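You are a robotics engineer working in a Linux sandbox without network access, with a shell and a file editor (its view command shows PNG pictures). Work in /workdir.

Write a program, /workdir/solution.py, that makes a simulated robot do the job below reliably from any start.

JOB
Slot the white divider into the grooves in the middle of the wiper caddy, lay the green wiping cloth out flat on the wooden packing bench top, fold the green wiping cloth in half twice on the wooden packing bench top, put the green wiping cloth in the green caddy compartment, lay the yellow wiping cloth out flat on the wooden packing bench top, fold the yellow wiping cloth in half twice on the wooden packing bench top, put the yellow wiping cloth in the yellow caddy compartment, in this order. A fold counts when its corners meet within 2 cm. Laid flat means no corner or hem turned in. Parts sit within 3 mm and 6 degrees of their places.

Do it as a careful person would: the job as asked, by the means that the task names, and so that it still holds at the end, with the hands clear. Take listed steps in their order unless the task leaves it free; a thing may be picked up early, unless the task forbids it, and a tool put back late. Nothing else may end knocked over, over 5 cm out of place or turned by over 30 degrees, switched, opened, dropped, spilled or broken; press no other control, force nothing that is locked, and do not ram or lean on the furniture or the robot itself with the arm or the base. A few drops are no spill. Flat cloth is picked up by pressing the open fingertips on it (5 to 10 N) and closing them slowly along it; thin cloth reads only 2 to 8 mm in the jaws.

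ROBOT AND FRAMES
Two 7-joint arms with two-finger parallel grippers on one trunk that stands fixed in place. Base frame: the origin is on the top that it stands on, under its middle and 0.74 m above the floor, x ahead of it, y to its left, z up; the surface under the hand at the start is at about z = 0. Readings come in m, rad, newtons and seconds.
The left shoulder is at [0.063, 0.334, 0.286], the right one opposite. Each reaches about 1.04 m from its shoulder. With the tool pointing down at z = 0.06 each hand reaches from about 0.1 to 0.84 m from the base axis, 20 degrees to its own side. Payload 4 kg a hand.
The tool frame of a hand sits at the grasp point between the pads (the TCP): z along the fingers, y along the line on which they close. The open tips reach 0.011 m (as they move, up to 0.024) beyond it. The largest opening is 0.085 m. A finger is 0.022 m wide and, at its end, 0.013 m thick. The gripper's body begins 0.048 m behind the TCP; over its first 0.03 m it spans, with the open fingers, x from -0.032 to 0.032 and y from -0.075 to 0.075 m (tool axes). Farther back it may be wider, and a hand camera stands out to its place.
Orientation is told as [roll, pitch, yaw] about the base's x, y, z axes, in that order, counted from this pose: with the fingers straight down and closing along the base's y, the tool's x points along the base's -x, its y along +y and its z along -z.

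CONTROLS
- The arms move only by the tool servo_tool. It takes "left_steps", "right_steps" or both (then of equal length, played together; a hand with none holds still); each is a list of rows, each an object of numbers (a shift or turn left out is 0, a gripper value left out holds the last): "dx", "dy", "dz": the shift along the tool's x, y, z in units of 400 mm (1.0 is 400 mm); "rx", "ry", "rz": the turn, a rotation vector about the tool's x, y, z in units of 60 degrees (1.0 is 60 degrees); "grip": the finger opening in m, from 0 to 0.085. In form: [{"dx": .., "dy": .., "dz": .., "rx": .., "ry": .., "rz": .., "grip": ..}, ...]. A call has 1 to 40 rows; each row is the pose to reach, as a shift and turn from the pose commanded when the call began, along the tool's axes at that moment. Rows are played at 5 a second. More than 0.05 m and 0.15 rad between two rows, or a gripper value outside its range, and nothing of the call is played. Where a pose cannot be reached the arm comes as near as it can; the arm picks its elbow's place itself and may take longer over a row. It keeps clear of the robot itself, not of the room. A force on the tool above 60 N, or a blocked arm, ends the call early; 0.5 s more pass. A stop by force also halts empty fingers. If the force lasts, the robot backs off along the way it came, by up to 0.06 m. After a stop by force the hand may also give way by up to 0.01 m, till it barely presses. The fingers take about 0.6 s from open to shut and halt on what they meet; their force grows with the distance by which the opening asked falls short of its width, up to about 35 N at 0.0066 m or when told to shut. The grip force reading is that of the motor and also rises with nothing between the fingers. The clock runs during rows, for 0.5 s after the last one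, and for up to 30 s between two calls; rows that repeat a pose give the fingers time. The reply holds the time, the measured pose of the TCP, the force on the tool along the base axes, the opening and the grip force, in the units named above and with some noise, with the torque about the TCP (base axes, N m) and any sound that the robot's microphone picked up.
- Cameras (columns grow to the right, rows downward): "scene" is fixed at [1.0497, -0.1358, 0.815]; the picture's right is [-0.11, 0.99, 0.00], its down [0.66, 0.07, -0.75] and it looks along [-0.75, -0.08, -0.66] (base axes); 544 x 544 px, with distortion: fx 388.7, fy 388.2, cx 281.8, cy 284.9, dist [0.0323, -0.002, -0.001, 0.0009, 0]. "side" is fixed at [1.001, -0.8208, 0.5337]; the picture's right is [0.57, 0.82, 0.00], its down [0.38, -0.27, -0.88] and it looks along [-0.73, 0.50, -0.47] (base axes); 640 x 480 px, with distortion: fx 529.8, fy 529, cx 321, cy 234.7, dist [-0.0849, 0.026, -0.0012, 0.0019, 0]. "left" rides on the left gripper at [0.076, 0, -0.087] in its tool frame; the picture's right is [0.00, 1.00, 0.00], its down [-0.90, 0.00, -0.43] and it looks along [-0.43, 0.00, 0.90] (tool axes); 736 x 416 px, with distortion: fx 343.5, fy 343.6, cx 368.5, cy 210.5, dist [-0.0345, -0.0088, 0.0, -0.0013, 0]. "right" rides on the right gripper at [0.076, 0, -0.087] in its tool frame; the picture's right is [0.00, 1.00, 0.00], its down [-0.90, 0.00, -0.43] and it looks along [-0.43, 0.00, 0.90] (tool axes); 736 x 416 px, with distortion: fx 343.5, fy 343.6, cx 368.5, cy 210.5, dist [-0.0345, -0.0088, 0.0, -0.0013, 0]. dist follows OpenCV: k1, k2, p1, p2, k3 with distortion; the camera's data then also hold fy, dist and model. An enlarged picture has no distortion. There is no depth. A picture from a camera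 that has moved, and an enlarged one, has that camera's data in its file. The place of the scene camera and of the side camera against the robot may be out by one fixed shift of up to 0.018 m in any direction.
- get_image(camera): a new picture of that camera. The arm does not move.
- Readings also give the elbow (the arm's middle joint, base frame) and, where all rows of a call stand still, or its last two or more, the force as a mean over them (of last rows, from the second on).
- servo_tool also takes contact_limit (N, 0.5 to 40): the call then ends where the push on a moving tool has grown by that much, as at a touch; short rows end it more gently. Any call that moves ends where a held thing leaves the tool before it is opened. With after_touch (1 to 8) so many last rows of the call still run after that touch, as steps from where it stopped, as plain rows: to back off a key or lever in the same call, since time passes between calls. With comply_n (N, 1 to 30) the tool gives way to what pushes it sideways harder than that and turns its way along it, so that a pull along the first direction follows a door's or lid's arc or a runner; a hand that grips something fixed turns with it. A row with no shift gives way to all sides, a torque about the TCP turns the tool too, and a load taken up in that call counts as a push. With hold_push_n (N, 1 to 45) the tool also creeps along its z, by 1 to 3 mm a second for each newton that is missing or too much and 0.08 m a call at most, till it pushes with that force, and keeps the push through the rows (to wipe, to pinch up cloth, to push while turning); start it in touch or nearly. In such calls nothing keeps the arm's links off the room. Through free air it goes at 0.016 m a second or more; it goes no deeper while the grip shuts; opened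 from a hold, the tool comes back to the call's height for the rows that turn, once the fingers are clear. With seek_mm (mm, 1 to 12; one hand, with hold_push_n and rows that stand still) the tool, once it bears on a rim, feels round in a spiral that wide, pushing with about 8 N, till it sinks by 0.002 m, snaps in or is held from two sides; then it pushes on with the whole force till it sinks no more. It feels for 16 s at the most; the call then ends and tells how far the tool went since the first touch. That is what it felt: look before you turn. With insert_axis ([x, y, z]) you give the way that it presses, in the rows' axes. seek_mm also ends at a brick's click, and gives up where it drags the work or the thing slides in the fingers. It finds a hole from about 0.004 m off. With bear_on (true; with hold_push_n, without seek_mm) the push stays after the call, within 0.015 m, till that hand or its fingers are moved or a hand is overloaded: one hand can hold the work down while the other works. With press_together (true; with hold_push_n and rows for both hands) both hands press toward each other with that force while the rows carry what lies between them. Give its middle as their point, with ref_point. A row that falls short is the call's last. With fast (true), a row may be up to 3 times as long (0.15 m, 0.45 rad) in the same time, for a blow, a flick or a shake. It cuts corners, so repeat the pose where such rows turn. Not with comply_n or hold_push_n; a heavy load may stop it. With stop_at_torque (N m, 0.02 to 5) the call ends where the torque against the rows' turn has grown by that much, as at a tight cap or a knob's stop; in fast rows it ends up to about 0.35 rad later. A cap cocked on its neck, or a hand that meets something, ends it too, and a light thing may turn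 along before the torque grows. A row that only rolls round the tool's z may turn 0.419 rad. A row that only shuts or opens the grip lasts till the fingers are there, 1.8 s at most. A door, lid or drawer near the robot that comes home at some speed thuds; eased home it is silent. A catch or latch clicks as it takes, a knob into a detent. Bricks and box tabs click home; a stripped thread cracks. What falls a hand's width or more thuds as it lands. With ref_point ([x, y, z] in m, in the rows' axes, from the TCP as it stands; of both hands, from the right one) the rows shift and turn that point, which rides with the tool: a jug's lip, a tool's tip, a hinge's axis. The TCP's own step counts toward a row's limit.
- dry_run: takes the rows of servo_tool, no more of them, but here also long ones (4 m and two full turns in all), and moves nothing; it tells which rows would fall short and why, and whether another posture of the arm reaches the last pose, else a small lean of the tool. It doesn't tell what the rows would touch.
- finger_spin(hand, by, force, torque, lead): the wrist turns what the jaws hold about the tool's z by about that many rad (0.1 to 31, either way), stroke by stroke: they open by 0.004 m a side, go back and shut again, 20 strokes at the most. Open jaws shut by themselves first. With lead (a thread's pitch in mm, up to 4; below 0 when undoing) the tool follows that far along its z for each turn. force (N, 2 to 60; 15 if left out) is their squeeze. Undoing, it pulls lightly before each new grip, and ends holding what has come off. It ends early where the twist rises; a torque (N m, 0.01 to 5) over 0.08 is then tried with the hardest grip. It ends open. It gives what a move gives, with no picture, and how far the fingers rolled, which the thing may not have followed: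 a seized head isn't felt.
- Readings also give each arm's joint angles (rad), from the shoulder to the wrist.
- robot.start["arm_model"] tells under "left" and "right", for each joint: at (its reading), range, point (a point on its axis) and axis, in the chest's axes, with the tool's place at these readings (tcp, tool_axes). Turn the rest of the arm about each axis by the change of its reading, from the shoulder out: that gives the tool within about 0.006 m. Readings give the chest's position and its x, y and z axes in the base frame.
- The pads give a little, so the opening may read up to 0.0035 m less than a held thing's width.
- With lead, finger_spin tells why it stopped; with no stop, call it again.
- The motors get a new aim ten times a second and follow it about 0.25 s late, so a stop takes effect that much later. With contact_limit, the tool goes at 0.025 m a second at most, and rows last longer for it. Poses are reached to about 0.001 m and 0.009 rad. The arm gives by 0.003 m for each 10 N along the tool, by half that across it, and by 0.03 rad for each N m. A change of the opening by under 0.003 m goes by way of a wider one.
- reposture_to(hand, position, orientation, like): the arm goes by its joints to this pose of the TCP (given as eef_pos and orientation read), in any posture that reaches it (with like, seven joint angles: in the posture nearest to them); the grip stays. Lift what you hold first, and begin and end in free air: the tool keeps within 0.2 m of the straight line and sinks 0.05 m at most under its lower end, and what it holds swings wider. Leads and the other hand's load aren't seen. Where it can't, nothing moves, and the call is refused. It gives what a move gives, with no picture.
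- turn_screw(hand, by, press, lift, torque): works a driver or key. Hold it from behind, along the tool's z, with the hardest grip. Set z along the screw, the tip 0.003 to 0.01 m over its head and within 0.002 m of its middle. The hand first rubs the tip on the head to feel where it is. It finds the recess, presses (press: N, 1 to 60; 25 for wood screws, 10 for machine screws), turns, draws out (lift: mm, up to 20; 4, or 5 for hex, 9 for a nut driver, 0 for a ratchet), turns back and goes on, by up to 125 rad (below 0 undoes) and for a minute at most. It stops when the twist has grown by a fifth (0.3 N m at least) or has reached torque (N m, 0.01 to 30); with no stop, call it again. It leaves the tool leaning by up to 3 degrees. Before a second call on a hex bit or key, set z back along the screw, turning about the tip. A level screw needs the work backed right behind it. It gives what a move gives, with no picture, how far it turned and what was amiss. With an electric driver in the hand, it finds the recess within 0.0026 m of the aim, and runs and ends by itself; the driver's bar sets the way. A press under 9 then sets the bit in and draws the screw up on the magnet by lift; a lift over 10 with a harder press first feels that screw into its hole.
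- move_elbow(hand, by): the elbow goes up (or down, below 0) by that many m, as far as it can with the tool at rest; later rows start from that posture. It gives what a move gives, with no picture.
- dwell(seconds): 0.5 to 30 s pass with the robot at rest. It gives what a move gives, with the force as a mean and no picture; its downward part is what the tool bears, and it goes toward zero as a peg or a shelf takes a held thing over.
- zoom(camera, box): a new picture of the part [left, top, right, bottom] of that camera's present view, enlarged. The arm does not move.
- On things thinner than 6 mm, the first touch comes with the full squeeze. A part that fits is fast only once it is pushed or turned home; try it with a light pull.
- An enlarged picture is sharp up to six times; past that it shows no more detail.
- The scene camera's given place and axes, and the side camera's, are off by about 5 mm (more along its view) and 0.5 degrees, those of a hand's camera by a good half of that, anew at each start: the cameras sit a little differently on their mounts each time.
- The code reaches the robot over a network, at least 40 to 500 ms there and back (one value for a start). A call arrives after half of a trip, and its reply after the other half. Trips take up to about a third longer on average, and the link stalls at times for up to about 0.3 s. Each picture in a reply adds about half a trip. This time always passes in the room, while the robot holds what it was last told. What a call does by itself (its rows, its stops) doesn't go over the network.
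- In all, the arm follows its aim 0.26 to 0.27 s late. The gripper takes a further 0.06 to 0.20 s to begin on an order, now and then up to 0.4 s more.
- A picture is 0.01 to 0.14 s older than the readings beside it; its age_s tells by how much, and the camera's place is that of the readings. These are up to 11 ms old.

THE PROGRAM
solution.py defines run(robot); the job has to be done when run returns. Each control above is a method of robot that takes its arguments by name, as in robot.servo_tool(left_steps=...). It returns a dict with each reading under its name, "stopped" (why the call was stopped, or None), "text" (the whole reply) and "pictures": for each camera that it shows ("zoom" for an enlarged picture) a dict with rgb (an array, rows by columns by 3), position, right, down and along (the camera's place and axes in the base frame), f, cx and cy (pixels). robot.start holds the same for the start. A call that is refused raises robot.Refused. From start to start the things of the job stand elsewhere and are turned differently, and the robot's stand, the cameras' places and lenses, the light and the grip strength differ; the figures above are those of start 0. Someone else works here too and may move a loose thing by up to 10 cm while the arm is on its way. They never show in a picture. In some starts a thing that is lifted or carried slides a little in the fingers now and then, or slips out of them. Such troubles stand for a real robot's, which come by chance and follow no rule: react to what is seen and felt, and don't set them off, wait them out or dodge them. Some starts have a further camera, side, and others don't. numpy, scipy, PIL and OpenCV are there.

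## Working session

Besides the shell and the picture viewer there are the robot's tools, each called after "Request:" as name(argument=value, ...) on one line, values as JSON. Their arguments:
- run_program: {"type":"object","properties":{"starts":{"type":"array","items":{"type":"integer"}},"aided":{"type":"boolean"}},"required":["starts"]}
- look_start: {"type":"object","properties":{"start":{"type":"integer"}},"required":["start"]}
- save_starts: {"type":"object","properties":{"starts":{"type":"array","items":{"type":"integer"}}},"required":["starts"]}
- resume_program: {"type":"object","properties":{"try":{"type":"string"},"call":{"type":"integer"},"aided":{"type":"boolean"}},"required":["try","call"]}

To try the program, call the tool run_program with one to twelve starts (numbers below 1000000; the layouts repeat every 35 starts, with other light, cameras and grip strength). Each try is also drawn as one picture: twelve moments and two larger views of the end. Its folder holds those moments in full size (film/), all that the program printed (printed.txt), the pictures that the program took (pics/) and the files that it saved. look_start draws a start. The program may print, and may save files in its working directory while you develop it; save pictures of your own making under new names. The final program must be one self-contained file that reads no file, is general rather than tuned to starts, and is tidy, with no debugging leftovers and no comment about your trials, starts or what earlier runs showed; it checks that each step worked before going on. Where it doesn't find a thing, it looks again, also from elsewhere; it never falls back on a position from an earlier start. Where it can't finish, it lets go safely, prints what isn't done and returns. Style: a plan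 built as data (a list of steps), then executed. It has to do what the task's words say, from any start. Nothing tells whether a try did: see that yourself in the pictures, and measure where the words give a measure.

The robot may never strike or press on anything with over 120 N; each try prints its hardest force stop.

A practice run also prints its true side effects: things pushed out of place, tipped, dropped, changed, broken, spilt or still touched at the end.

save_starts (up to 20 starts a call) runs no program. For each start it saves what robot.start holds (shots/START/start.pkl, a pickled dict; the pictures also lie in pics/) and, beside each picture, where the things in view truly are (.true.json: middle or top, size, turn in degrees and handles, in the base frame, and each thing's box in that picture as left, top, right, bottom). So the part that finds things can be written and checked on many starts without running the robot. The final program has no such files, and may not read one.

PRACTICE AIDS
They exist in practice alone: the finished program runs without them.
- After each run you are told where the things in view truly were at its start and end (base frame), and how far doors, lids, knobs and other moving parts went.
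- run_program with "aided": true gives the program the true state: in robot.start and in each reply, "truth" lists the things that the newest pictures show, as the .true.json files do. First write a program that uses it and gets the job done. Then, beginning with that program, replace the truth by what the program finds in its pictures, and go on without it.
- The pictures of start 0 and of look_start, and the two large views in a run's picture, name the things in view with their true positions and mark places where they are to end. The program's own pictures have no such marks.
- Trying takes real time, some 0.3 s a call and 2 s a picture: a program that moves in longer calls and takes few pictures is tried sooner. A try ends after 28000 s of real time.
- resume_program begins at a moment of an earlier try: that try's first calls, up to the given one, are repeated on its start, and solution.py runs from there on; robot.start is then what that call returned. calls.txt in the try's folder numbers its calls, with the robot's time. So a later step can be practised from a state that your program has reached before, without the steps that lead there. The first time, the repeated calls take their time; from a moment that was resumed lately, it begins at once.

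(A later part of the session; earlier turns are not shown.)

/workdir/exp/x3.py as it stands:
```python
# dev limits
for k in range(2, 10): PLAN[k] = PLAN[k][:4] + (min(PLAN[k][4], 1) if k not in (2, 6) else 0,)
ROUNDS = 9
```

```bash
cd /workdir; sed -n 1,420p src/c_job.py
```

```text
# ---------------------------------------------------------------- the job

class Job:
    """The steps of the job. Each one looks at its result and raises Trouble where that is not right."""

    def __init__(self, robot):
        self.bot = Bot(robot)
        self.where, self.half = {}, {}
        self.work = self.view = None

    # ------------------------------------------------------------ finding things

    def survey(self):
        """Finds the caddy and the cloths, and sets both hand cameras right by the bench's colour and the caddy's rim."""
        bot = self.bot
        for shift in ((0, 0), (0.05, -0.2), (0, 0.2)):
            spots = {"left": np.add((0.35, 0.22), shift), "right": np.add((0.33, -0.45), shift)}
            bot.move({h: (overhead(h, spots[h], 0.6, 0), WIDE) for h in HANDS})
            pics, bot.gains = {}, {}
            for h in HANDS:
                pic = bot.picture(h)
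                bot.gains[h] = white_balance(pic, spots[h] * (1, 0.5))
                pics[h] = {**pic, "rgb": (pic["rgb"] * bot.gains[h]).astype(np.uint8)}
            score, centre, angle = best_match(pics["left"], spots["left"], RIM, 0.55, caddy_score)
            if score > 0.7:
                break
        else:
            raise Trouble("the caddy was not found")
        self.where = {colour: spot_cloth(pics["right"], spots["right"], colour) for colour in COLOURS}
        found = []
        for side in (-1, 1):
            bot.move({"left": overhead("left", centre, 0.34, angle - side * np.pi / 2)}, hold=1)
            pic = bot.picture("left")
            found.append(measure_caddy(pic, centre, angle))
        self.place_caddy((found[0][0] + found[1][0]) / 2, (found[0][1] + found[1][1]) / 2)
        bot.calibrate("left", pic, found[1][0] - self.caddy)
        self.half = {colour: label_side(pic, self.caddy, self.angle, colour) for colour in COLOURS}
        pic = self.look_down("right", self.caddy, 0.4, self.angle + np.pi / 2)
        bot.calibrate("right", pic, measure_caddy(pic, self.caddy, self.angle)[0] - self.caddy)
        self.edge = front_edge(pic, np.array([self.caddy[0] + 0.1, self.wall - 0.06]))
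        places = {side: np.array([self.edge - 0.16, self.caddy[1] + side * (self.caddy[1] - self.wall + 0.182)]) for side in (1, -1)}
        self.side = 1 if abs(places[1][1]) < abs(places[-1][1]) and bench_share(pics["left"], places[1]) > 0.8 else -1
        self.work = places[self.side]
        note(bot, "caddy", r3(self.caddy), r3(self.angle), "edge", r3(self.edge), r3(self.work), r3(bench_share(pics["left"], places[1])), "bias", {h: r3(v) for h, v in bot.bias.items()})  # dev

    def place_caddy(self, centre, angle):
        self.caddy, self.angle = centre, angle
        self.axes = np.array([along(angle), along(angle + np.pi / 2)])
        self.wall = centre[1] - np.abs(self.axes[:, 1]) @ CADDY / 2

    def view_caddy(self):
        """A close picture of the caddy, from which its place is taken anew."""
        pic = self.look_down("left", self.caddy, 0.34, self.angle - np.pi / 2)
        self.place_caddy(*measure_caddy(pic, self.caddy, self.angle))
        return pic

    def find_caddy_again(self):
        pic = self.look_down("left", self.caddy, 0.55, 0)
        self.place_caddy(*best_match(pic, self.caddy, RIM, 0.36, caddy_score)[1:])
        self.view_caddy()
        note(self.bot, "caddy", r3(self.caddy), r3(self.angle))  # dev

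    @staticmethod
    def parked(hand):
        """Where a hand waits while the other one works."""
        return Pose((0.5, 0.55 if hand == "left" else -0.38, 0.32), np.pi + 0.6)

    def look_down(self, hand, spot, height, facing, box=None):
        """A picture from that hand's camera, with the other hand out of the way."""
        self.bot.move({h: (overhead(h, spot, height, facing) if h == hand else self.parked(h), WIDE) for h in HANDS}, hold=1)
        pic = self.bot.picture(hand, box)
        for h in HANDS:
            self.bot.settle(h)
        return pic

    def look_over(self, spot, height, box=None):
        if spot[1] > 0.12:
            return self.look_down("left", spot, height, np.pi / 2 if spot[1] < 0.3 else 0, box)
        return self.look_down("right", spot, height, 0, box)

    def search(self, colour):
        for y in (-0.5, -0.1, 0.25):
            spot = np.array([0.33, self.caddy[1] + y])
            found = spot_cloth(self.look_over(spot, 0.6), spot, colour)
            if found is not None:
                return found
        raise Trouble(f"the {colour} cloth was not found")

    def look(self, colour, z=0.002, first=0.5):
        """A view from above with the whole cloth in it."""
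        for height in (first, 0.55, 0.6, 0.6, 0.6):
            spot = self.search(colour) if self.where[colour] is None else self.where[colour]
            pic = self.look_over(spot, height, [118, 0, 618, 283])
            view = Lying(pic, colour, spot, z)
            self.where[colour] = view.centre if view.found else None
            if view.found and view.whole:
                self.view = view
                draw(self.bot, view, colour[0])  # dev
                fine(pic, view, z, colour)  # dev
                return view
        raise Trouble(f"the {colour} cloth could not be seen whole")

    def is_clear(self, pose, opening):
        """Whether a hand in that pose keeps off the caddy's walls, the divider and the robot's feet."""
        points = hand_outline(pose, opening)
        x, y = np.abs((points[points[:, 2] < RIM + 0.006, :2] - self.caddy) @ self.axes.T).T
        outside = (x > CADDY[0] / 2 + 0.008) | (y > CADDY[1] / 2 + 0.008)
        inside = (x > 0.016) & (x < CADDY[0] / 2 - 0.012) & (y < CADDY[1] / 2 - 0.012)
        feet = np.array([*(SHOULDER[h][:2] for h in HANDS), (0, 0)])
        return (outside.all() or inside.all()) and np.linalg.norm(points[:, None, :2] - feet, axis=-1).min() > 0.09

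    # ------------------------------------------------------------ the divider

    def find_divider(self):
        for shift in ((0, 0.15), (0.08, -0.1), (-0.05, 0.3)):
            pic = self.look_down("left", self.caddy + shift, 0.55, 0)
            score, centre, angle = best_match(pic, self.caddy, 0.03, 0.48, divider_score)
            if score > 35:
                return centre, angle
        raise Trouble("the divider was not found")

    def size_up_divider(self, centre, angle, z):
        out = bearing("left", centre)
        self.bot.move({"left": (overhead("left", centre, 0.34, out + wrap(angle + np.pi / 2 - out, np.pi)), WIDE)}, hold=1)
        found = measure_divider(self.bot.picture("left"), centre, angle, z)
        note(self.bot, "divider", np.round(np.r_[found[0], np.degrees(found[1]), found[2:]], 4).tolist())  # dev
        return found

    def take_divider(self):
        """Grasps the standing divider by its middle. Gives the grab, and the length that the divider showed."""
        bot = self.bot
        centre, angle, length, _ = self.size_up_divider(*self.find_divider(), DIVIDER[2])
        if abs(length - DIVIDER[0]) > 0.012:
            raise Trouble("the divider does not look right")
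        grab = Pose(at(centre, 0.012), jaw_yaw("left", centre, angle + np.pi / 2))
        bot.move({"left": (grab.by(0.11 * UP), 0.045)})
        again = measure_divider(bot.picture("left"), centre, angle)
        if distance(again[0], centre) > 0.004 or abs(wrap(again[1] - angle, np.pi)) > 0.05:
            raise Trouble("the divider has moved")
        bot.move({"left": grab.by(0.036 * UP)})
        if bot.move({"left": grab}, contact_limit=5):
            raise Trouble("the fingers met something on their way to the divider")
        bot.grip(0, "left")
        if abs(bot.gap("left") - DIVIDER[1]) > 0.006:
            bot.grip(0.045, "left")
            raise Trouble("the divider was missed")
        return grab, length

    def slot_divider(self):
        bot = self.bot
        grab, length = self.take_divider()
        try:
            self.lower_into_grooves(grab)
        except Trouble:
            if bot.holds("left"):
                bot.rise(0.085, "left")
                bot.move({"left": grab.by(0.075 * UP)}, {"left": grab.by(0.03 * UP)}, step=0.03)
                bot.move({"left": grab.by(-0.004 * UP)}, contact_limit=12)
            raise
        finally:
            bot.grip(0.035, "left")
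            bot.rise(0.1, "left")
        pic = self.view_caddy()
        centre, angle, seen, _ = measure_divider(pic, self.caddy, self.angle + np.pi / 2, RIM)
        note(bot, "seated", np.round(np.r_[centre - self.caddy, wrap(angle - self.angle - np.pi / 2, np.pi), seen - length], 4).tolist())  # dev
        if distance(centre, self.caddy) > 0.003 or abs(wrap(angle - self.angle - np.pi / 2, np.pi)) > 0.05 or abs(seen - length) > 0.005:
            raise Trouble("the divider does not sit in its grooves")

    def lower_into_grooves(self, grab):
        """One end goes in first and is eased against its wall, which lines the other end up."""
        bot, way = self.bot, self.axes[1]
        slot = Pose(at(self.caddy, 0.016), jaw_yaw("left", self.caddy, self.angle))

        def over(shift, aside, z, tilt=0.0):
            return {"left": Pose(slot.p + at((aside, shift) @ self.axes, z), slot.yaw, -way * tilt)}

        bot.move({"left": grab.by(0.072 * UP)}, over(-0.003, 0, 0.068, 0.045), step=0.03)
        for aside in (0, -0.0018, 0.0018):
            bot.move(over(-0.003, aside, 0.048, 0.045), hold=1)
            if bot.move(over(-0.003, aside, 0.0365, 0.045), contact_limit=6):
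                note(bot, "in touch", r3(bot.aim["left"].p))  # dev
                continue
            bot.move(over(0.002, aside, 0.0365, 0.045), step=0.002, hold=1)
            bot.move(over(0.0015, aside, 0.031), over(0.0005, aside, 0.02), over(0.0005, aside, -0.004), contact_limit=8)
            note(bot, "in", r3(bot.aim["left"].p), bot.last["left_ft_force"])  # dev
            if bot.aim["left"].p[2] > slot.p[2] + 0.004:
                stuck, swings = bot.aim["left"], 0.025 * np.sin(np.linspace(0, 2 * np.pi, 25))
                bot.play({"left": [(Pose(stuck.p + at(self.axes[0] * s * DIVIDER[0] / 2), stuck.yaw + s), None) for s in swings]}, hold_push_n=7)
                bot.move(over(0, aside, -0.004), contact_limit=8)
                note(bot, "in wiggled", r3(bot.aim["left"].p), bot.last["left_ft_force"])  # dev
            if bot.aim["left"].p[2] < slot.p[2] + 0.004:
                return
            break
        raise Trouble("the divider did not go down in its grooves")

    # ------------------------------------------------------------ handling cloth

    def pinch_pose(self, hand, spot, closing, near=None, leaning=(0.0, 0.0)):
        """Both fingertips on the bench about that spot, or None where the hand cannot get there."""
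        side, yaw = np.array([-closing[1], closing[0]]), jaw_yaw(hand, spot, heading(closing), near)
        for lean in sorted(np.arange(-0.54, 0.55, 0.02), key=lambda lean: abs(lean - side @ leaning)):
            pose = Pose(at(spot + np.clip(lean / 20, -0.006, 0.006) * side, 0.011 * abs(np.sin(lean))), yaw, side * lean)
            if 0.252 < stretch(hand, pose) and stretch(hand, pose.by(0.03 * UP)) < 0.722 and self.is_clear(pose, PINCH):
                return pose
        return None

    def pinch_pair(self, spots, closings, turn=0.0):
        """Pinch poses for both hands that leave the wrists room to carry the cloth to the work place, or None."""
        def strain(yaw):
            return max(abs(yaw + t - np.pi - bearing(h, p)) for h in HANDS for p, t in ((spots[h], 0), (self.work, turn)))

        line = unit(spots["left"] - spots["right"])
        leans = splay({"left": spots["left"] - 0.012 * line, "right": spots["right"]})
        yaw = min(heading(line) + np.pi * np.arange(-1, 4), key=strain)
        grabs = {h: self.pinch_pose(h, spots[h], closings[h], yaw, leans[h]) for h in HANDS}
        crowded = any(distance(spots[a], SHOULDER[b][:2]) < 0.21 for a, b in (HANDS, HANDS[::-1]))
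        if None in grabs.values() or strain(yaw) > 2.85 or crowded:
            return None
        left, right = (grabs[h].p[:2] - 0.12 * grabs[h].lean for h in HANDS)
        return grabs if (left - right) @ line > CAMERA_ROOM - 0.008 else None

    def approach(self, grabs, opening):
        """Brings the fingertips to just above those poses."""
        def above(pose, z):
            return pose.by(z * UP + pose.R[:, 2] * shortfall(opening))

        idle = {h: self.parked(h) for h in HANDS if not self.bot.holds(h)}
        self.bot.move(idle | {h: (within_reach(h, above(g, 0.1)), opening) for h, g in grabs.items()},
                      *({h: above(g, z) for h, g in grabs.items()} for z in (0.04, 0.02, 0.008)))

    def pinch(self, grabs, opening=PINCH, push=8, creep=(0.0, 0.0)):
        """Presses the open fingertips on the cloth and closes them slowly, while the hands shift by `creep`."""
        bot = self.bot
        if grabs is None or None in grabs.values():
            raise Trouble("the cloth is out of reach")
        self.approach(grabs, opening)
        bot.play({h: [(bot.aim[h].by(-0.004 * UP), opening)] * 6 for h in grabs}, hold_push_n=push)
        stages = np.r_[np.linspace(0, 1, round(opening / 0.005) + 1)[1:], 1]
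        bot.play({h: [(bot.aim[h].by(at(creep) * s), opening * (1 - s)) for s in stages] for h in grabs}, hold_push_n=push)
        bot.move({h: (bot.aim[h], 0) for h in grabs}, hold=1)
        note(bot, "pinch", [(h[0], r3(bot.aim[h].p), r3(grabs[h].lean), bot.gap(h)) for h in grabs])  # dev
        if not bot.holds(*grabs):
            bot.grip(opening, *grabs)
            raise Trouble("a pinch missed the cloth")

    def carry(self, held, *stops, step=0.03, hold=0):
        """Moves held poses as one body: their middle to each (x, y, z) in turn, turned by a fourth value if given."""
        middle, legs = np.mean([pose.p for pose in held.values()], 0), []
        for stop in stops:
            turn = sum(stop[3:])
            places = {h: stop[:3] + turned(turn) @ at(pose.p - middle) for h, pose in held.items()}
            legs.append({h: within_reach(h, Pose(places[h], held[h].yaw + turn, lean)) for h, lean in splay(places).items()})
        self.bot.move(*legs, step=step, hold=hold)
        if not self.bot.holds(*held):
            raise Trouble("the cloth slipped out of the fingers")

    def shake(self, *hands):
        """Shakes the hanging cloth up and down to loosen its folds."""
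        bot = self.bot
        bot.play({h: [(within_reach(h, bot.aim[h].by(z * UP)), 0) for z in (0.11, 0) * 3 + (0, 0)] for h in hands}, fast=True)

    def held(self, *hands):
        return {h: self.bot.aim[h] for h in hands}

    def draw_in(self, held, length, margin, low):
        """Hangs cloth of that length beyond the bench's front edge and draws it in over it, which opens out its corners."""
        y, top = self.work[1], max(pose.p[2] for pose in held.values())
        self.carry(held, (self.edge + 0.043, y, top), step=0.04, hold=2)
        path = ((-0.043, 0.92 * length), (0.33 * length, 0.54 * length), (0.8 * length, low + 0.016), (length + margin, low))
        self.carry(held, *((self.edge - back, y, z) for back, z in path), step=0.027, hold=1)

    def draw_out(self, held):
        """Lays the hanging cloth down from the back of the work place to its front."""
        end = self.edge - 0.057
        self.carry(held, (end - 0.3, self.work[1], 0.28), step=0.04, hold=2)
        path = ((0.3, 0.26), (0.22, 0.23), (0.12, 0.125), (0.03, 0.045), (0, 0.03))
        self.carry(held, *((end - back, self.work[1], z) for back, z in path), step=0.027, hold=1)

    def spread(self, poses, way, strokes):
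        """Presses the fingertips on the bench and plays strokes of (opening, shift along `way`)."""
        def pressed(pose, gap, shift):
            return pose.to(at(pose.p[:2] + way * shift, 0.011 * np.sin(np.linalg.norm(pose.lean)) - 0.001 - shortfall(gap))), gap

        self.bot.play({h: [pressed(pose, *s) for s in (strokes[0], *strokes, strokes[-1])] for h, pose in poses.items()})
        note(self.bot, "spread", [(r3(self.bot.aim[h].p[2]), self.bot.last[h + "_ft_force"][2]) for h in poses])  # dev
        self.bot.rise(0.12, *poses)

    def smooth_out(self, way, *hands):
        """Lets go at the bench: the margin is laid down ahead, and the opening fingers smooth the pinched crest out."""
        bot = self.bot
        bot.move(*({h: bot.aim[h].to(at(bot.aim[h].p[:2] - way * back, z)) for h in hands} for back, z in ((0.004, 0.014), (0.01, 0.005))))
        strokes = [(0, 0), (0, 0.007), (0, 0.014)] + [(gap, 0.014 + gap / 2) for gap in np.linspace(0.007, 0.056, 8)]
        room = max(s for s in np.linspace(0, 1, 6) if not s or all(stretch(h, bot.aim[h].by(at(way * 0.04 * s))) > 0.235 for h in hands))
        self.spread(self.held(*hands), way, [(gap, shift * room) for gap, shift in strokes])

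    def iron(self, place, way):
        """Holds the cloth with one finger and strokes a crease out with the other one. Tells whether there was room."""
        start = place - 0.028 * way
        for width in (0.08, 0.068, 0.056):
            for hand in sorted(HANDS, key=lambda h: abs(distance(start, SHOULDER[h][:2]) - 0.45)):
                pose = self.pinch_pose(hand, start, way)
                end = pose and pose.by(at(way * width / 2))
                if pose and self.is_clear(end, width) and 0.245 < stretch(hand, end) < 0.725:
                    note(self.bot, "IRON", hand, r3(way), width)  # dev
                    mark({hand: pose})  # dev
                    self.approach({hand: pose}, 0.004)
                    self.spread({hand: pose}, way, [(gap, gap / 2) for gap in np.linspace(0.004, width, 10)])
                    return True
        return False

    def drop(self, way, *hands):
        """Opens the fingers just above the bench and draws them off the cloth."""
        bot = self.bot
        bot.grip(0.035, *hands)
        bot.move(*({h: within_reach(h, bot.aim[h].by(at(way * 0.015, z))) for h in hands} for z in (0.02, 0.12)))

    def let_go(self):
        """Puts down whatever the hands hold and takes them up."""
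        bot = self.bot
        for hand in HANDS:
            if not bot.holds(hand):
                with suppress(Trouble):
                    if hand in bot.shut:
                        bot.grip(0.05, hand)
                    bot.rise(0.15, hand)
                    bot.move({hand: self.parked(hand)})
        holding = [h for h in HANDS if bot.holds(h)]
        with suppress(Trouble):
            if any(bot.aim[h].p[2] > 0.13 or bot.aim[h].p[0] > self.edge - 0.03 for h in holding):
                bot.rise(0.42, *holding)
                self.draw_in(self.held(*holding), SIDE, 0.04, 0.04)
        for hand in holding:
            with suppress(Trouble):
                bot.grip(0.05, hand)
                bot.rise(0.18, hand)
        for hand in HANDS:
            bot.settle(hand)

    # ------------------------------------------------------------ laying a cloth out flat

    def lay_flat(self, colour):
        """Unfolds the cloth round by round: by one edge while it is a heap, then by a hem, and at last by strokes."""
        avoid, spin, strokes = [], 0.0, 0
        for _ in range(ROUNDS):
            view = self.look(colour)
            if self.is_flat(view) and self.fold_grabs(view):
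                note(self.bot, "FLAT")  # dev
                return
            try:
                strokes += 1
                crease = strokes < 3 and self.choose_crease(view)
                if crease and self.iron(*crease):
                    continue
                hem = self.choose_hem(view, avoid, spin)
                grabs, strokes = hem[0] if hem else self.choose_edge(view, avoid), 0
                avoid += [grab.p[:2] for grab in grabs.values()]
                self.pinch(grabs)
                self.where[colour] = self.work
                if hem:
                    self.lay_by_hem(*hem[1:], bunched=view.area < 0.85 * SIDE ** 2)
                else:
                    self.trail(*grabs)
                avoid, spin = [self.bot.aim[h].p[:2] for h in grabs], hem[1] if hem else 0.0
            except Trouble as trouble:
                note(self.bot, "TROUBLE", trouble)  # dev
                self.let_go()
        raise Trouble(f"the {colour} cloth would not lie flat")

    @staticmethod
    def is_flat(view):
        size, (stray, blunt) = view.box()[2], view.misfit()
        square = np.abs(size - SIDE).max() < 0.012 and np.ptp(size) < 0.009 and stray < 0.009 and blunt < 0.011
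        return square and view.tips()[0][0] < 0.0065 and view.relief() < 0.3

    @staticmethod
    def choose_crease(view):
        """The place of a crease or a curled corner that a stroke may take out, and the stroke's way, or None."""
        if view.area < 0.88 * SIDE ** 2 or view.box()[2].min() < SIDE - 0.035:
            return None
        (missing, tip, out), (place, way) = view.tips()[0], view.lump()
        if view.relief() > 0.22:
            at_corner = missing > 0.0065 and distance(place, tip) < 0.035
            outward = np.linalg.norm(view.outline - place - 0.03 * way, axis=1).min() < 0.035
            return (place, out) if at_corner else (place, way) if outward and view.misfit()[1] < 0.04 else None
        return (tip - 0.01 * out, out) if 0.0065 < missing < 0.016 and view.misfit()[0] < 0.012 else None

    def choose_hem(self, view, avoid, spin):
        """The best hem that both hands can take: their grabs, the turn that sets it along y, and the way to draw it.
        A cloth that is nearly flat goes round by quarter turns, so that each hem in its turn trails over the bench's edge."""
        options = []
        for flaw, *ends in view.hems():
            tried = [sum(distance(end[0], spot) < 0.055 for spot in avoid) for end in ends]
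            for left, right in (ends, ends[::-1]):
                line = left[0] - right[0]
                turn, way = wrap(np.pi / 2 - heading(line)), np.sign(cross(line, left[2]))
                cost = flaw + 0.8 * way + 0.5 * sum(tried) + 2.5 * min(tried)
                if view.area < 0.8 * SIDE ** 2:
                    cost += 0.4 * abs(turn)
                else:
                    cost += 2.0 * (way > 0) + 1.2 * (abs(turn) < 0.8) + 0.7 * (turn * spin < -1)
                if abs(turn) < 1.9 and cost < 12.5:
                    options.append((cost, dict(zip(HANDS, (left, right))), turn, way))
        for cost, ends, turn, way in sorted(options, key=lambda option: option[0]):
            spots = {h: tip + INSET @ (u, v) for h, (tip, u, v) in ends.items()}
            grabs = min(map(view.room_at, spots.values())) > 0.03 and self.pinch_pair(spots, {h: end[2] for h, end in ends.items()}, turn)
            if grabs:
                note(self.bot, "RELAY cost", r3(cost), "span", r3(distance(*(e[0] for e in ends.values()))), "turn", r3(turn), "way", way)  # dev
                mark(grabs)  # dev
                return grabs, turn, way
        return None

    def choose_edge(self, view, avoid):
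        """A grab for one hand alone: on a smooth piece of the cloth's edge, or else in its middle."""
        places = [(30, view.centre, along(angle)) for angle in np.arange(4) * np.pi / 4]
        for index in range(0, len(view.outline), 8):
            site = view.edge(index, 1)
            u, v = site.ways(1)
            places.append((site.flaw, site.tip + 0.022 * u + 0.015 * v, u))
        for flaw, spot, u in sorted(places, key=lambda place: place[0] + 40 * (view.room_at(place[1]) < 0.035)
                                    + 3 * sum(distance(place[1], other) < 0.05 for other in avoid)):
```

```bash
cd /workdir; sed -n 420,540p src/c_job.py; cat src/d_plan.py src/z_dev.py; cat tools/build.sh tools/var.sh; cat /tmp/x3.py; cat /tmp/sub.py
```

```text
                                    + 3 * sum(distance(place[1], other) < 0.05 for other in avoid)):
            for hand in ("right", "left"):
                grab = self.pinch_pose(hand, spot, u)
                if grab is not None:
                    note(self.bot, "PICK flaw", r3(flaw), hand)  # dev
                    mark({hand: grab})  # dev
                    return {hand: grab}
        raise Trouble("the cloth is out of reach")

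    def lay_by_hem(self, turn, way, bunched):
        """Lifts the pinched hem and lays the cloth down anew."""
        held = self.held(*HANDS)
        start = (held["left"].p + held["right"].p)[:2] / 2
        path = ((0, 0.05), (0.1, 0.13), (0.4, 0.22), (0.7, 0.28), (1, 0.3))
        self.carry(held, *((*(start + (self.work - start) * s), z, turn * s) for s, z in path), step=0.04)
        if bunched:
            self.shake(*HANDS)
        if way < 0:
            unheld = max(SIDE - 2 * INSET[0] - distance(held["left"].p, held["right"].p), 0)
            self.draw_in(self.held(*HANDS), SIDE - INSET[1] - PINCH / 2, 0.003 + 0.25 * unheld, 0.024)
        else:
            self.draw_out(self.held(*HANDS))
        self.smooth_out(along(0) * way, *HANDS)

    def trail(self, hand):
        """Shakes the cloth out from one hand and trails it over the bench's edge, so that a corner shows."""
        bot = self.bot
        start = bot.aim[hand]
        high = Pose((self.work[0], start.p[1], 0.36), bearing(hand, self.work) + np.pi)
        bot.move(*({hand: within_reach(hand, pose)} for pose in (start.by(0.2 * UP), high)))
        self.shake(hand)
        self.carry(self.held(hand), at(high.p, 0.42))
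        self.draw_in(self.held(hand), SIDE, 0.07, 0.03)
        self.drop(-along(0), hand)

    # ------------------------------------------------------------ folding and stowing

    def fold_grabs(self, view):
        centre, (u, v), size = view.box()
        return self.pinch_pair({h: centre + s * v * (size[1] / 2 - 0.013) for h, s in zip(HANDS, (1, -1))}, {h: u for h in HANDS})

    def lay_doubled(self, colour, hands, opening, turn, size):
        """Lifts the pinched middle line, so that the halves come together, lays them down and checks their corners."""
        held = self.held(*hands)
        middle = np.mean([pose.p[:2] for pose in held.values()], 0)
        self.carry(held, (*middle, 0.125), (*middle, 0.14, turn), step=0.025)
        self.draw_in(self.held(*hands), (SIDE - opening) / 2, 0.035, 0.012)
        self.drop(-along(0), *hands)
        self.where[colour] = np.array([self.edge - 0.1, self.work[1]])
        view = self.look(colour, 0.0017 * SIDE ** 2 / size.prod(), 0.36)
        note(self.bot, "FOLD extra", r3(view.box()[2] - size), "gap", r3(view.corner_gap(size)))  # dev
        snap(self.bot, "folded", [*view.centre, 0.0], 0.75 * size[1], cam="scene")  # dev
        if view.corner_gap(size) > CORNER_GAP or (view.box()[2] - size).min() < -0.014 or view.misfit()[1] > 0.02:
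            raise Trouble("the corners do not meet")

    def fold_once(self, colour):
        _, (u, _), size = self.view.box()
        self.pinch(self.fold_grabs(self.view))
        self.lay_doubled(colour, HANDS, PINCH, -heading(u), size * (0.5, 1))

    def fold_again(self, colour):
        """Pinches the strip's middle till both layers have come along, which shows in its ends, and doubles it."""
        bot, size = self.bot, self.view.box()[2]
        for opening, push in DEEP_PINCHES:
            if self.view.relief() > 0.25 and self.iron(*self.view.lump()):
                self.look(colour, 0.0034, 0.36)
            centre, (u, v), _ = self.view.box()
            if self.view.corner_gap(size) > CORNER_GAP:
                break
            with suppress(Trouble):
                self.pinch({"left": self.pinch_pose("left", centre, v, np.pi)}, opening, push)
            if bot.holds("left"):
                ends = strip_ends(bot.picture("left"), colour, bot.aim["left"].p[:2], v)
                note(bot, "ENDS", opening, push, r3(ends), "shrink", r3(size[1] - sum(ends)))  # dev
                keep(cv2.resize(bot.picture("left")["rgb"][..., ::-1], (400, 400)), "ends")  # dev
                if size[1] - sum(ends) > 0.45 * opening and abs(ends[0] - ends[1]) < 0.008:
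                    return self.lay_doubled(colour, ["left"], opening, -np.pi / 2 - heading(u), size[::-1] * (0.5, 1))
                self.spread(self.held("left"), v, [(gap, 0) for gap in np.linspace(0, min(opening + 0.006, WIDE), 11)])
            bot.rise(0.12, "left")
            self.look(colour, 0.0034, 0.36)
        raise Trouble("the two layers did not come up together")

    def stow(self, colour):
        """Pins the folded cloth with one finger, pushes its last fold up against it with the other one,
        and draws the cloth over the rim into its compartment."""
        bot = self.bot
        self.find_caddy_again()
        centre, (u, _), size = self.look(colour, 0.007, 0.36).box()
        spot, way = centre - u * (size[0] / 2 - BITE + DEEP_PINCH / 2), -self.side * self.axes[1]
        turn = wrap(heading(way) - heading(-u))
        grab = Pose(at(spot, 0.003), jaw_yaw("left", spot, heading(u), np.pi - turn / 2), TILT * u)
        self.pinch({"left": grab}, DEEP_PINCH, creep=u * (DEEP_PINCH - 0.01) / 2)
        snap(bot, "clasp", [*spot + 0.03 * u, 0.01], 0.08)  # dev
        goal = self.caddy + self.half[colour] * self.axes[0] * (CADDY[0] / 4 + 0.002)
        held = self.held("left")
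        start = held["left"].p[:2]
        self.carry(held, (*start, 0.02), (*(start + 0.03 * u), 0.075), (*(start + 0.06 * u), 0.13), (*(goal - 0.125 * way), 0.13, turn), hold=2)
        snap(bot, "stow", [*goal - 0.1 * way, 0.08], 0.12, cam="scene")  # dev
        path = ((-0.125, 0.11), (-0.07, 0.085), (-0.02, 0.05), (0.012, 0.028), (0.024, 0.014))
        self.carry(held, *((*(goal + way * s), z, turn) for s, z in path), step=0.02, hold=1)
        bot.play({"left": [(bot.aim["left"].by(at(way * (gap - 0.012) / 3)), gap) for gap in (0.02, 0.028, 0.036, 0.044, 0.044)]})
        bot.move(*({"left": bot.aim["left"].by(at(way * s, z))} for s, z in ((0.002, 0.012), (0.015, 0.035), (0.015, 0.13))), step=0.025)
        self.where[colour] = goal
        view = self.look(colour, 0.011, 0.36)
        snap(bot, "stowed", [*goal, 0.02], 0.1, cam="scene")  # dev
        note(bot, "STOW off", r3(view.centre - goal), r3(view.box()[2][::-1] - size), r3(np.abs((view.outline - goal) @ self.axes.T).max(0)))  # dev
        if np.abs((view.outline - goal) @ self.axes.T).max() > CADDY[1] / 2:
            raise Trouble("the cloth is not inside its compartment")
        if (view.box()[2][::-1] - size).max() > 0.012 or view.misfit()[0] > 0.02:
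            raise Trouble("the fold has come apart")

# ---------------------------------------------------------------- the plan

COLOURS = ("green", "yellow")

# Each step: what it is, what does it and with what, how many steps to go back when it fails, how often it may fail.
PLAN = [
    ("find the caddy and the cloths", Job.survey, (), 0, 3),
    ("slot the divider into the caddy", Job.slot_divider, (), 1, 8),
]
for _colour in COLOURS:
    PLAN += [
        (f"lay the {_colour} cloth out flat", Job.lay_flat, (_colour,), 0, 1),
        (f"fold the {_colour} cloth in half", Job.fold_once, (_colour,), 1, 4),
        (f"fold the {_colour} cloth in half again", Job.fold_again, (_colour,), 2, 4),
        (f"put the {_colour} cloth in its compartment", Job.stow, (_colour,), 3, 3),
    ]


def run(robot):
    job, index, failures = Job(robot), 0, [0] * len(PLAN)
    while index < len(PLAN):
        text, action, arguments, back, allowed = PLAN[index]
        try:
            note(job.bot, "STEP", text)  # dev
            action(job, *arguments)
            index += 1
        except (Trouble, robot.Refused) as trouble:
            print(f"Could not {text}: {trouble}.")
            note(job.bot, "FAILED", trouble)  # dev
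            job.let_go()
            failures[index] += 1
            if failures[index] > allowed:
                break
            index -= back
    for text, *_ in PLAN[index:]:
        print("Not done:", text)


_LOG = open("log.txt", "a")
_N = [0]
_CAM = {}
def r3(x):
    return np.round(np.array(x, float), 3).tolist()
def note(bot, *a):
    print(f"[{bot.last['time_s']:.0f}]", *a, file=_LOG, flush=True)
def keep(im, tag):
    _N[0] += 1
    cv2.imwrite(f"v{_N[0]:02d}_{tag}.png", im)
    return _N[0]
def draw(bot, view, tag):
    m = view.map
    im = np.ascontiguousarray(m.rgb[..., ::-1].transpose(1, 0, 2)[::-1, ::-1])
    P = lambda p: tuple(int(round(300 - x * 1000)) for x in (np.asarray(p)[:2] - m.centre)[::-1])
    for c in view.corners[:5]:
        cv2.circle(im, P(c.tip), 2, (0, 0, 255), -1)
        x, y = P(c.tip - 0.016 * unit(c.back + c.ahead))
        cv2.putText(im, f"{c.flaw:.1f}", (x - 14, y + 5), 0, 0.6, (255, 0, 0), 1, cv2.LINE_AA)
    x, y = np.clip(P(view.centre), 200, 400)
    n = keep(im[y - 200:y + 200, x - 200:x + 200], tag)
    _CAM["last"] = (im, P, x, y, f"v{n:02d}_{tag}.png")
    note(bot, f"look {n} {tag} area {view.area / SIDE ** 2:.3f} at {r3(view.centre)} flaws {np.round([c.flaw for c in view.corners[:4]], 1).tolist()} hems {np.round([h[0] for h in view.hems()[:1]], 1).tolist()} box {r3(view.box()[2])} misfit {r3(view.misfit())} relief {view.relief():.2f}")
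def mark(grabs):
    im, P, x, y, name = _CAM["last"]
    for h, g in grabs.items():
        cv2.line(im, P(g.p + g.R[:, 1] * PINCH / 2), P(g.p - g.R[:, 1] * PINCH / 2), (0, 0, 255) if h == "left" else (255, 0, 255), 3)
    cv2.imwrite(name, im[y - 200:y + 200, x - 200:x + 200])
def snap(bot, tag, point, half=0.22, cam=None):
    cam = cam or SIDE_CAM(bot)
    pic = bot.robot.start["pictures"].get(cam) or _CAM.get(cam) or _CAM.setdefault(cam, bot.picture(cam))
    u = project(pic, point); r = half * pic["f"] / distance(point, pic["position"])
    H, W = pic["rgb"].shape[:2]
    u = np.clip(u, r, [W - r, H - r])
    keep(cv2.resize(bot.picture(cam, [int(v) for v in (*(u - r), *(u + r))])["rgb"][..., ::-1], (400, 400)), tag)
_run = run
def run(robot):
    import traceback
    try:
        _run(robot)
    except Exception as e:
        print(traceback.format_exc()[-900:], file=_LOG, flush=True); print("EXC", repr(e)[:150])
def SIDE_CAM(bot):
    if "has" not in _CAM:
        try: _CAM["side"] = bot.picture("side"); _CAM["has"] = True
        except Exception: _CAM["has"] = False
    return "side" if _CAM["has"] else "scene"
def fine(pic, view, z, colour):
    import pickle
    pickle.dump(({**pic, "rgb": cv2.imencode(".jpg", pic["rgb"], [1, 96])[1]}, colour, view.map.centre, z), open(f"w{_N[0]:02d}.pkl", "wb"))
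    if z > 0.005:
        keep(np.ascontiguousarray(Map(pic, view.centre, z, 0.1, 0.0005).rgb[..., ::-1].transpose(1, 0, 2)[::-1, ::-1]), "fine")
#!/bin/bash
# build.sh [extra.py]: dev build ; build.sh final: the tidy file
cd /workdir
if [ "$1" = final ]; then cat src/a_core.py src/b_vision.py src/c_job.py src/d_plan.py | grep -v '# dev$' > solution.py
else cat src/a_core.py src/b_vision.py src/c_job.py src/d_plan.py src/z_dev.py $1 > solution.py; fi
python3 -m py_compile solution.py && (python3 -m pyflakes solution.py 2>/dev/null; true)
#!/bin/bash
# var.sh lib 'python body of _run'
cd /workdir; cat $1 > /tmp/xv.py; echo "def _run(robot): $2" >> /tmp/xv.py; tools/build.sh /tmp/xv.py
# dev limits
for k in range(2, 10): PLAN[k] = PLAN[k][:4] + (min(PLAN[k][4], 1) if k not in (2, 6) else 0,)
ROUNDS = 16
_look = Job.look
def _limited(self, *a, **k):
    if self.bot.last["time_s"] > LIMIT: raise SystemError("dev time limit")
    return _look(self, *a, **k)
Job.look = _limited
LIMIT = 800
def sub(f,a,b,n=1):
    s=open(f).read()
    assert s.count(a)>=1,(f,a)
    assert n==0 or s.count(a)==n,(f,a,s.count(a))
    open(f,'w').write(s.replace(a,b))
def between(f,a,b,new):
    s=open(f).read(); i=s.index(a); j=s.index(b,i) if b else len(s)
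    open(f,'w').write(s[:i]+new+s[j:])
A,B,C,D,Z=[f'/workdir/src/{x}.py' for x in('a_core','b_vision','c_job','d_plan','z_dev')]
```

```bash
cd /workdir; cat src/b_vision.py
```

```text
# ---------------------------------------------------------------- pictures

def camera_axes(pic):
    return np.array([pic[k] for k in ("right", "down", "along")])


def project(pic, points):
    x, y, depth = np.moveaxis((np.asarray(points, float) - pic["position"]) @ camera_axes(pic).T, -1, 0)
    x, y = x / np.maximum(depth, 1e-3), y / np.maximum(depth, 1e-3)
    k1, k2, p1, p2, k3 = pic.get("dist", np.zeros(5))
    r2 = np.minimum(x * x + y * y, 2.5)
    k = 1 + r2 * (k1 + r2 * (k2 + r2 * k3))
    x, y = x * k + 2 * p1 * x * y + p2 * (r2 + 2 * x * x), y * k + p1 * (r2 + 2 * y * y) + 2 * p2 * x * y
    return np.stack([pic["cx"] + pic["f"] * x, pic["cy"] + pic.get("fy", pic["f"]) * y], -1)


def chroma(rgb):
    r, g, b = np.moveaxis(np.log(rgb.astype(np.float32) + 4), -1, 0)
    return np.stack([g - r, g - b], -1)


def warmth(rgb):
    return chroma(rgb) @ [-1, 1]


def colour_mask(rgb, colour):
    over_red, over_blue = np.moveaxis(chroma(cv2.GaussianBlur(rgb, (0, 0), 0.7)), -1, 0)
    if colour == "green":
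        return (over_red > 0.172) & (over_blue > 0.05)
    return (over_blue + 0.8 * over_red > 0.4) & (over_blue > 0.42) & (over_red < 0.17)


def largest(mask):
    labels, n = ndimage.label(mask)
    return labels == 1 + np.argmax(np.bincount(labels.ravel())[1:]) if n else mask


def outline_of(mask, place, step):
    """The anticlockwise outline of a mask, in points that are one step apart."""
    c = max(cv2.findContours(mask.astype(np.uint8), cv2.RETR_EXTERNAL, cv2.CHAIN_APPROX_NONE)[0], key=len)[:, 0]
    c = place(ndimage.gaussian_filter1d(c.astype(float), 1.0, axis=0, mode="wrap"))
    c = c if cross(c, np.roll(c, -1, 0)).sum() > 0 else c[::-1]
    c = np.vstack([c, c[:1]])
    s = np.r_[0, np.cumsum(np.linalg.norm(np.diff(c, axis=0), axis=1))]
    return np.stack([np.interp(np.arange(0, s[-1], step), s, column) for column in c.T], 1)


def turning(outline, span):
    """How far an outline turns left within `span` points before and after each of its points."""
    a, b = outline - np.roll(outline, span, 0), np.roll(outline, -span, 0) - outline
    return np.arctan2(cross(a, b), (a * b).sum(1))


def fit_line(points):
    """The middle, the direction from first to last, and the scatter."""
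    middle = points.mean(0)
    u = np.linalg.svd(points - middle, full_matrices=False)[2][0]
    u = u if u @ (points[-1] - points[0]) > 0 else -u
    return middle, u, float(np.sqrt(np.mean(cross(points - middle, u) ** 2)))


class Map:
    """A picture redrawn as a map of a level plane. Its columns count along `angle`, its rows a quarter turn left."""

    def __init__(self, pic, centre, z, half, step=0.001, angle=0.0):
        self.centre, self.step = np.array(centre[:2], float), step
        self.axes = np.array([along(angle), along(angle + np.pi / 2)])
        self.middle = np.round(np.broadcast_to(half, 2) / step)
        self.xy = self.place(np.stack(np.meshgrid(*(np.arange(2 * n + 1) for n in self.middle)), -1))
        u = project(pic, np.dstack([self.xy, np.full(self.xy.shape[:2], z)])).astype(np.float32)
        self.seen = ((u > 1) & (u < np.array(pic["rgb"].shape[1::-1]) - 2)).all(-1)
        self.rgb = cv2.remap(pic["rgb"], u[..., 0], u[..., 1], cv2.INTER_LINEAR)

    def place(self, cells):
        return self.centre + (cells - self.middle) * self.step @ self.axes

    def sample(self, image, xy):
        cells = (np.asarray(xy) - self.centre) @ self.axes.T / self.step + self.middle
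        return ndimage.map_coordinates(image.astype(np.float32), [cells[..., 1], cells[..., 0]], order=1, mode="nearest")

    def mean(self, image, size, shift=(0, 0)):
        """For each cell, the mean of the image over a box of that size that lies that far from the cell."""
        box = cv2.blur(image.astype(np.float32), tuple(int(round(s / self.step)) | 1 for s in size))
        return ndimage.shift(box, -np.round(np.array(shift[::-1]) / self.step), order=0)


def best_match(pic, centre, z, half, score):
    """The best (value, place, angle) of a score that is worked out on maps turned every way."""
    found = []
    for angle in np.radians(np.arange(-90, 90, 5)):
        m = Map(pic, centre, z, half, 0.003, angle)
        values = score(m)
        cell = np.unravel_index(values.argmax(), values.shape)
        found.append((float(values[cell]), m.xy[cell], angle))
    return max(found, key=lambda f: f[0])


# ---------------------------------------------------------------- bench, caddy and divider

def white_balance(pic, centre):
    """Gains that give the bench top its usual colour."""
    m = Map(pic, centre, 0, (0.18, 0.3), 0.004)
    tints = chroma(m.rgb)[m.seen & (warmth(m.rgb) > 0.2)]
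    mode = np.median(tints, 0)
    for _ in range(5):
        mode = tints[np.linalg.norm(tints - mode, axis=1) < 0.1].mean(0)
    red, blue = np.exp(mode - WOOD)
    return np.array([red, 1, blue]) / max(red, 1, blue)


def bench_share(pic, centre):
    """How much of a cloth's room about that place shows bare bench."""
    m = Map(pic, centre, 0, SIDE / 2 + 0.02, 0.004)
    return float(((warmth(m.rgb) > 0.1) & m.seen).mean())


def front_edge(pic, near):
    """The x at which the bench top ends, ahead of that place."""
    m = Map(pic, near + [0.1, 0], 0, (0.15, 0.025))
    profile = np.median(warmth(m.rgb) * m.seen, 0)
    return m.xy[0, np.nonzero(profile > 0.5 * np.percentile(profile, 75))[0][-1], 0] - 0.008


def caddy_score(m):
    wood = (np.linalg.norm(chroma(cv2.blur(m.rgb, (3, 3))) - WOOD, axis=-1) < 0.15) & m.seen
    inside = m.mean(m.seen & ~wood, CADDY - 0.02)
    flanks = [m.mean(wood, (CADDY[0], 0.012), (0, s * (CADDY[1] / 2 + 0.02))) for s in (1, -1)]
    ends = [m.mean(wood, (0.009, CADDY[1]), (s * (CADDY[0] / 2 + 0.012), 0)) for s in (1, -1)]
    return inside * (0.7 * np.minimum(*flanks) + 0.15 * sum(ends))


def measure_caddy(pic, centre, angle):
    """The middle and direction of the rim's outline, in a picture taken from above its middle."""
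    across = np.arange(0.02, -0.02, -0.00025)
    places = np.r_[-0.16:-0.03:0.02, 0.04:0.17:0.02]

    def edge(m, axis, sign, where):
        warm, found = warmth(m.rgb), []
        for t in where:
            xy = (m.centre + m.axes[axis] * sign * (CADDY[axis] / 2 + across[:, None, None])
                  + m.axes[1 - axis] * (t + np.arange(-4, 5)[:, None] * 0.001))
            fall = -ndimage.gaussian_filter1d(m.sample(warm, xy).mean(1), 3, order=1)
            k = int(np.clip(fall.argmax(), 8, len(fall) - 9))
            weight = np.maximum(fall[k - 8:k + 9] - 0.3 * fall[k], 0)
            found.append(sign * (across[k - 8:k + 9] @ weight / (weight.sum() + 1e-9)))
        return np.array(found)

    for _ in range(3):
        m = Map(pic, centre, RIM, CADDY / 2 + 0.03, 0.0005, angle)
        sides = (edge(m, 1, 1, places) + edge(m, 1, -1, places)) / 2
        ends = [np.median(edge(m, 0, s, (-0.074, -0.066, 0.066, 0.074))) for s in (1, -1)]
        slope = np.median((sides[7:] - sides[:7]) / (places[7:] - places[:7]))
        centre = m.centre + m.axes[0] * np.mean(ends) + m.axes[1] * np.median(sides - slope * places)
        angle += slope
    return centre, angle


def label_side(pic, centre, angle, colour):
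    """+1 or -1: the half of the caddy, along its direction, whose floor has a label of that colour."""
    m = Map(pic, centre, 0.004, CADDY / 2 - 0.015, 0.002, angle)
    over_red, over_blue = np.moveaxis(chroma(m.rgb), -1, 0)
    label = (over_blue > 0.18) & ((over_red > 0.2) == (colour == "green"))
    side = np.sign((m.xy[label] - centre) @ m.axes[0]).sum()
    if abs(side) < 50:
        raise Trouble(f"the {colour} compartment was not found")
    return np.sign(side)


def whiteness(m):
    return m.rgb.min(-1).astype(np.float32) * m.seen


def divider_score(m):
    white = whiteness(m)
    lift = m.mean(white, (0.03, 0.008)) - np.maximum(*(m.mean(white, (0.03, 0.009), (0, s)) for s in (-0.036, 0.036)))
    parts = [m.mean(lift, (0, 0), (s, 0)) for s in (-0.06, -0.03, 0, 0.03, 0.06)]
    beyond = np.maximum(*(m.mean(lift, (0, 0), (s, 0)) for s in (-0.125, 0.125)))
    return (np.min(parts, 0) + np.mean(parts, 0) - np.maximum(beyond, 0)) / 2


def measure_divider(pic, centre, angle, z=DIVIDER[2]):
    """The middle, direction, length and width of the divider's top face."""
    m = Map(pic, centre, z, (0.13, 0.06), 0.0005, angle)
    white = cv2.GaussianBlur(whiteness(m), (0, 0), 1)
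    top = np.percentile(white[100:141, 160:361], 80)
    points = m.xy[largest(ndimage.binary_opening(white > (top + np.median(white)) / 2, iterations=3))]
    if len(points) < 500:
        return centre, angle, 0.0, 0.0
    centre, u, _ = fit_line(points)
    s, t = (points - centre) @ u, cross(u, points - centre)
    ends = np.percentile(s[np.abs(t) <= max(0.0015, np.percentile(np.abs(t), 5))], [0.2, 99.8])
    return centre + u * ends.mean(), heading(u), ends[1] - ends[0], t[np.abs(s) < 0.06].std() * np.sqrt(12)


# ---------------------------------------------------------------- cloth

def spot_cloth(pic, centre, colour):
    """Roughly where that cloth lies, or None."""
    m = Map(pic, centre, 0.01, (0.36, 0.6), 0.004)
    mask = largest(ndimage.binary_opening(colour_mask(m.rgb, colour) & m.seen))
    return m.xy[mask].mean(0) if mask.sum() * m.step ** 2 > 0.005 else None


def strip_ends(pic, colour, centre, v):
    """How far a pinched strip reaches from that centre along v and against it, near its open hems."""
    m = Map(pic, centre + 0.04 * np.array([v[1], -v[0]]), 0.003, (0.16, 0.012), angle=heading(v))
    places = (m.xy[0, (colour_mask(m.rgb, colour) & m.seen).mean(0) > 0.5] - centre) @ v
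    return places.max(initial=0), -places.min(initial=0)


class Site:
    """A place on a cloth's outline, the two ways that lead from it over the cloth, and how unfit it is for a pinch."""

    def __init__(self, cloth, index, tip, back, ahead, flaw):
        self.index, self.tip, self.back, self.ahead = index, tip, back, ahead
        s, t = np.mgrid[0.005:0.045:0.002, 0.005:0.045:0.002]
        self.flaw = flaw + cloth.map.sample(cloth.shade, tip + s[..., None] * back + t[..., None] * ahead).std() / 0.05

    def ways(self, sense):
        """The way along the outline in that sense, and the way square to it into the cloth."""
        u = self.ahead if sense > 0 else self.back
        return u, sense * np.array([-u[1], u[0]])


class Lying:
    """A cloth seen from above."""

    def __init__(self, pic, colour, centre, z):
        m = self.map = Map(pic, centre, z, 0.3)
        self.mask = ndimage.binary_fill_holes(largest(ndimage.binary_opening(colour_mask(m.rgb, colour) & m.seen)))
        self.area = self.mask.sum() * m.step ** 2
        self.found = self.area > 0.005
        if not self.found:
            return
        self.whole = not (self.mask & ~ndimage.binary_erosion(m.seen, iterations=3)).any()
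        self.centre = m.xy[self.mask].mean(0)
        self.outline = outline_of(self.mask, m.place, m.step)
        self.shade = cv2.GaussianBlur(np.log(m.rgb.astype(np.float32) + 4).mean(-1), (0, 0), 1.5)
        self.bend = turning(self.outline, 8)
        vertices = (self.bend == ndimage.maximum_filter1d(self.bend, 17, mode="wrap")) & (self.bend > 0.6)
        self.corners = sorted(map(self.corner, np.nonzero(vertices)[0]), key=lambda c: c.flaw)
        wood = (warmth(cv2.blur(m.rgb, (5, 5))) > 0.1) & ~colour_mask(m.rgb, "yellow")
        self.room = ndimage.distance_transform_edt(ndimage.binary_closing(wood | self.mask, iterations=3)) * m.step

    def room_at(self, xy):
        """How far the nearest thing is that is neither bench top nor this cloth."""
        return float(self.map.sample(self.room, [xy])[0])

    def line(self, index, sense, first, last):
        return fit_line(self.outline[(index + sense * np.arange(first, last)) % len(self.outline)])

    def corner(self, index):
        (a, back, wavy_a), (b, ahead, wavy_b) = self.line(index, -1, 4, 40), self.line(index, 1, 4, 40)
        tip = a + back * cross(b - a, ahead) / (cross(back, ahead) + 1e-12)
        blunt = distance(tip, self.outline[index])
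        skew = abs(np.degrees(np.arccos(np.clip(back @ ahead, -1, 1))) - 90)
        flaw = skew / 12 + (wavy_a + wavy_b) / 0.0015 + min(blunt, 0.02) / 0.005
        return Site(self, index, tip if blunt < 0.008 else self.outline[index], back, ahead, flaw)

    def edge(self, index, sense):
        """A site on the outline from which a straight piece of it runs on in that sense."""
        _, u, wavy = self.line(index, sense, 0, 36)
        return Site(self, index, self.outline[index], *(sense * np.array([-u[1], u[0]]), u)[::sense], 0.8 + wavy / 0.00075)

    def hems(self):
        """(flaw, end, end) for smooth stretches of hem that start at a corner. An end is its place and its two ways."""
        found, count = [], len(self.outline)
        tangent = np.roll(self.outline, -10, 0) - np.roll(self.outline, 10, 0)
        inward = tangent[:, ::-1] * (-1, 1) / np.linalg.norm(tangent, axis=1, keepdims=True)
        band = self.outline[:, None] + inward[:, None] * np.arange(0.005, 0.03, 0.003)[:, None]
        rolled = self.map.sample(self.shade, band).std(1) / 0.025
        for a in self.corners[:4]:
            for sense in (1, -1):
                run = (a.index + sense * np.arange(round(1.08 * SIDE / self.map.step))) % count
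                kinks = np.nonzero(np.abs(self.bend[run[22:]]) > 0.55)[0]
                run = run[:kinks[0] + 34] if len(kinks) else run
                sites = [(k, self.edge(run[k], -sense)) for k in range(134, len(run) - 10, 6)]
                sites += [(k, b) for b in self.corners for k in np.nonzero(run == b.index)[0] if k > 134]
                for k, b in sites:
                    ends, span = [(a.tip, *a.ways(sense)), (b.tip, *b.ways(-sense))], distance(a.tip, b.tip)
                    skew = np.arccos(np.clip(-ends[0][1] @ ends[1][1], -1, 1))
                    flaw = 0.8 * a.flaw + 0.5 * b.flaw + np.median(rolled[run[:k]]) + skew / 0.5 + abs(span - SIDE) / 0.045
                    found.append((flaw, *ends))
        return sorted(found, key=lambda f: f[0])

    def box(self):
        """The middle, the axes (the first one nearest to x) and the size of the rectangle that the outline follows."""
        angle = wrap(np.radians(cv2.minAreaRect(self.outline.astype(np.float32))[2]), np.pi / 2)
        axes = np.array([along(angle), along(angle + np.pi / 2)])
        low, high = np.percentile(self.outline @ axes.T, [8, 92], axis=0)
        return (low + high) / 2 @ axes, axes, high - low

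    def misfit(self):
        """How far the outline strays from that rectangle, and how far it stays from the rectangle's corners."""
        centre, axes, size = self.box()
        points = (self.outline - centre) @ axes.T
        stray = np.abs((np.abs(points) - size / 2).max(1)).max()
        return stray, max(np.linalg.norm(points - size / 2 * (a, b), axis=1).min() for a in (1, -1) for b in (1, -1))

    def corner_gap(self, size):
        """How far apart the corners of a cloth are that was folded to that size, with its fold toward the robot.
        The longer half sticks out by half of their distance, and a half that lies askew by all of it."""
        centre, axes, seen = self.box()
        x, y = ((self.outline - centre) @ axes.T).T
        longer, wider = x.max() + seen[0] / 2 - size[0], np.ptp(y[x > seen[0] / 2 - 0.04]) - size[1]
        return float(np.hypot(2 * max(longer - 0.003, 0), max(wider - 0.002, 0)))

    def tips(self):
        """(shortfall, place, way out) for each corner of a squarish cloth: by how much it stays behind the lines of its hems."""
        centre, axes, size = self.box()
        found = []
        for signs in ((1, 1), (1, -1), (-1, 1), (-1, -1)):
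            way = unit(signs @ axes)
            index = int(np.argmin(np.linalg.norm(self.outline - centre - size / 2 * signs @ axes, axis=1)))
            (a, u, _), (b, v, _) = self.line(index, -1, 14, 44), self.line(index, 1, 14, 44)
            tip = a + u * cross(b - a, v) / (cross(u, v) + 1e-12)
            found.append((float(np.linalg.norm(self.outline - tip, axis=1).min()), self.outline[index], way))
        return sorted(found, key=lambda f: -f[0])

    def creases(self):
        """The shading by creases and lumps, cell by cell."""
        inner = ndimage.binary_erosion(self.mask, iterations=6).astype(np.float32)
        level = cv2.GaussianBlur(self.shade * inner, (0, 0), 20) / (cv2.GaussianBlur(inner, (0, 0), 20) + 1e-6)
        return (self.shade - level) * inner

    def relief(self):
        return float(np.percentile(np.abs(self.creases())[self.mask], 99.8))

    def lump(self):
        """The place of the strongest crease, and the way across it that leads off the cloth."""
        creases = self.creases()
        strength = cv2.GaussianBlur(creases ** 2, (0, 0), 6)
        place = self.map.xy[np.unravel_index(strength.argmax(), strength.shape)]
        near = ndimage.binary_erosion(self.mask, iterations=8) & (np.linalg.norm(self.map.xy - place, axis=-1) < 0.025)
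        slopes = np.stack(np.gradient(cv2.GaussianBlur(creases, (0, 0), 1.5))[::-1], -1)[near]
        way = np.linalg.eigh(slopes.T @ slopes)[1][:, 1]
        return place, way * np.sign(way @ (place - self.centre))
```

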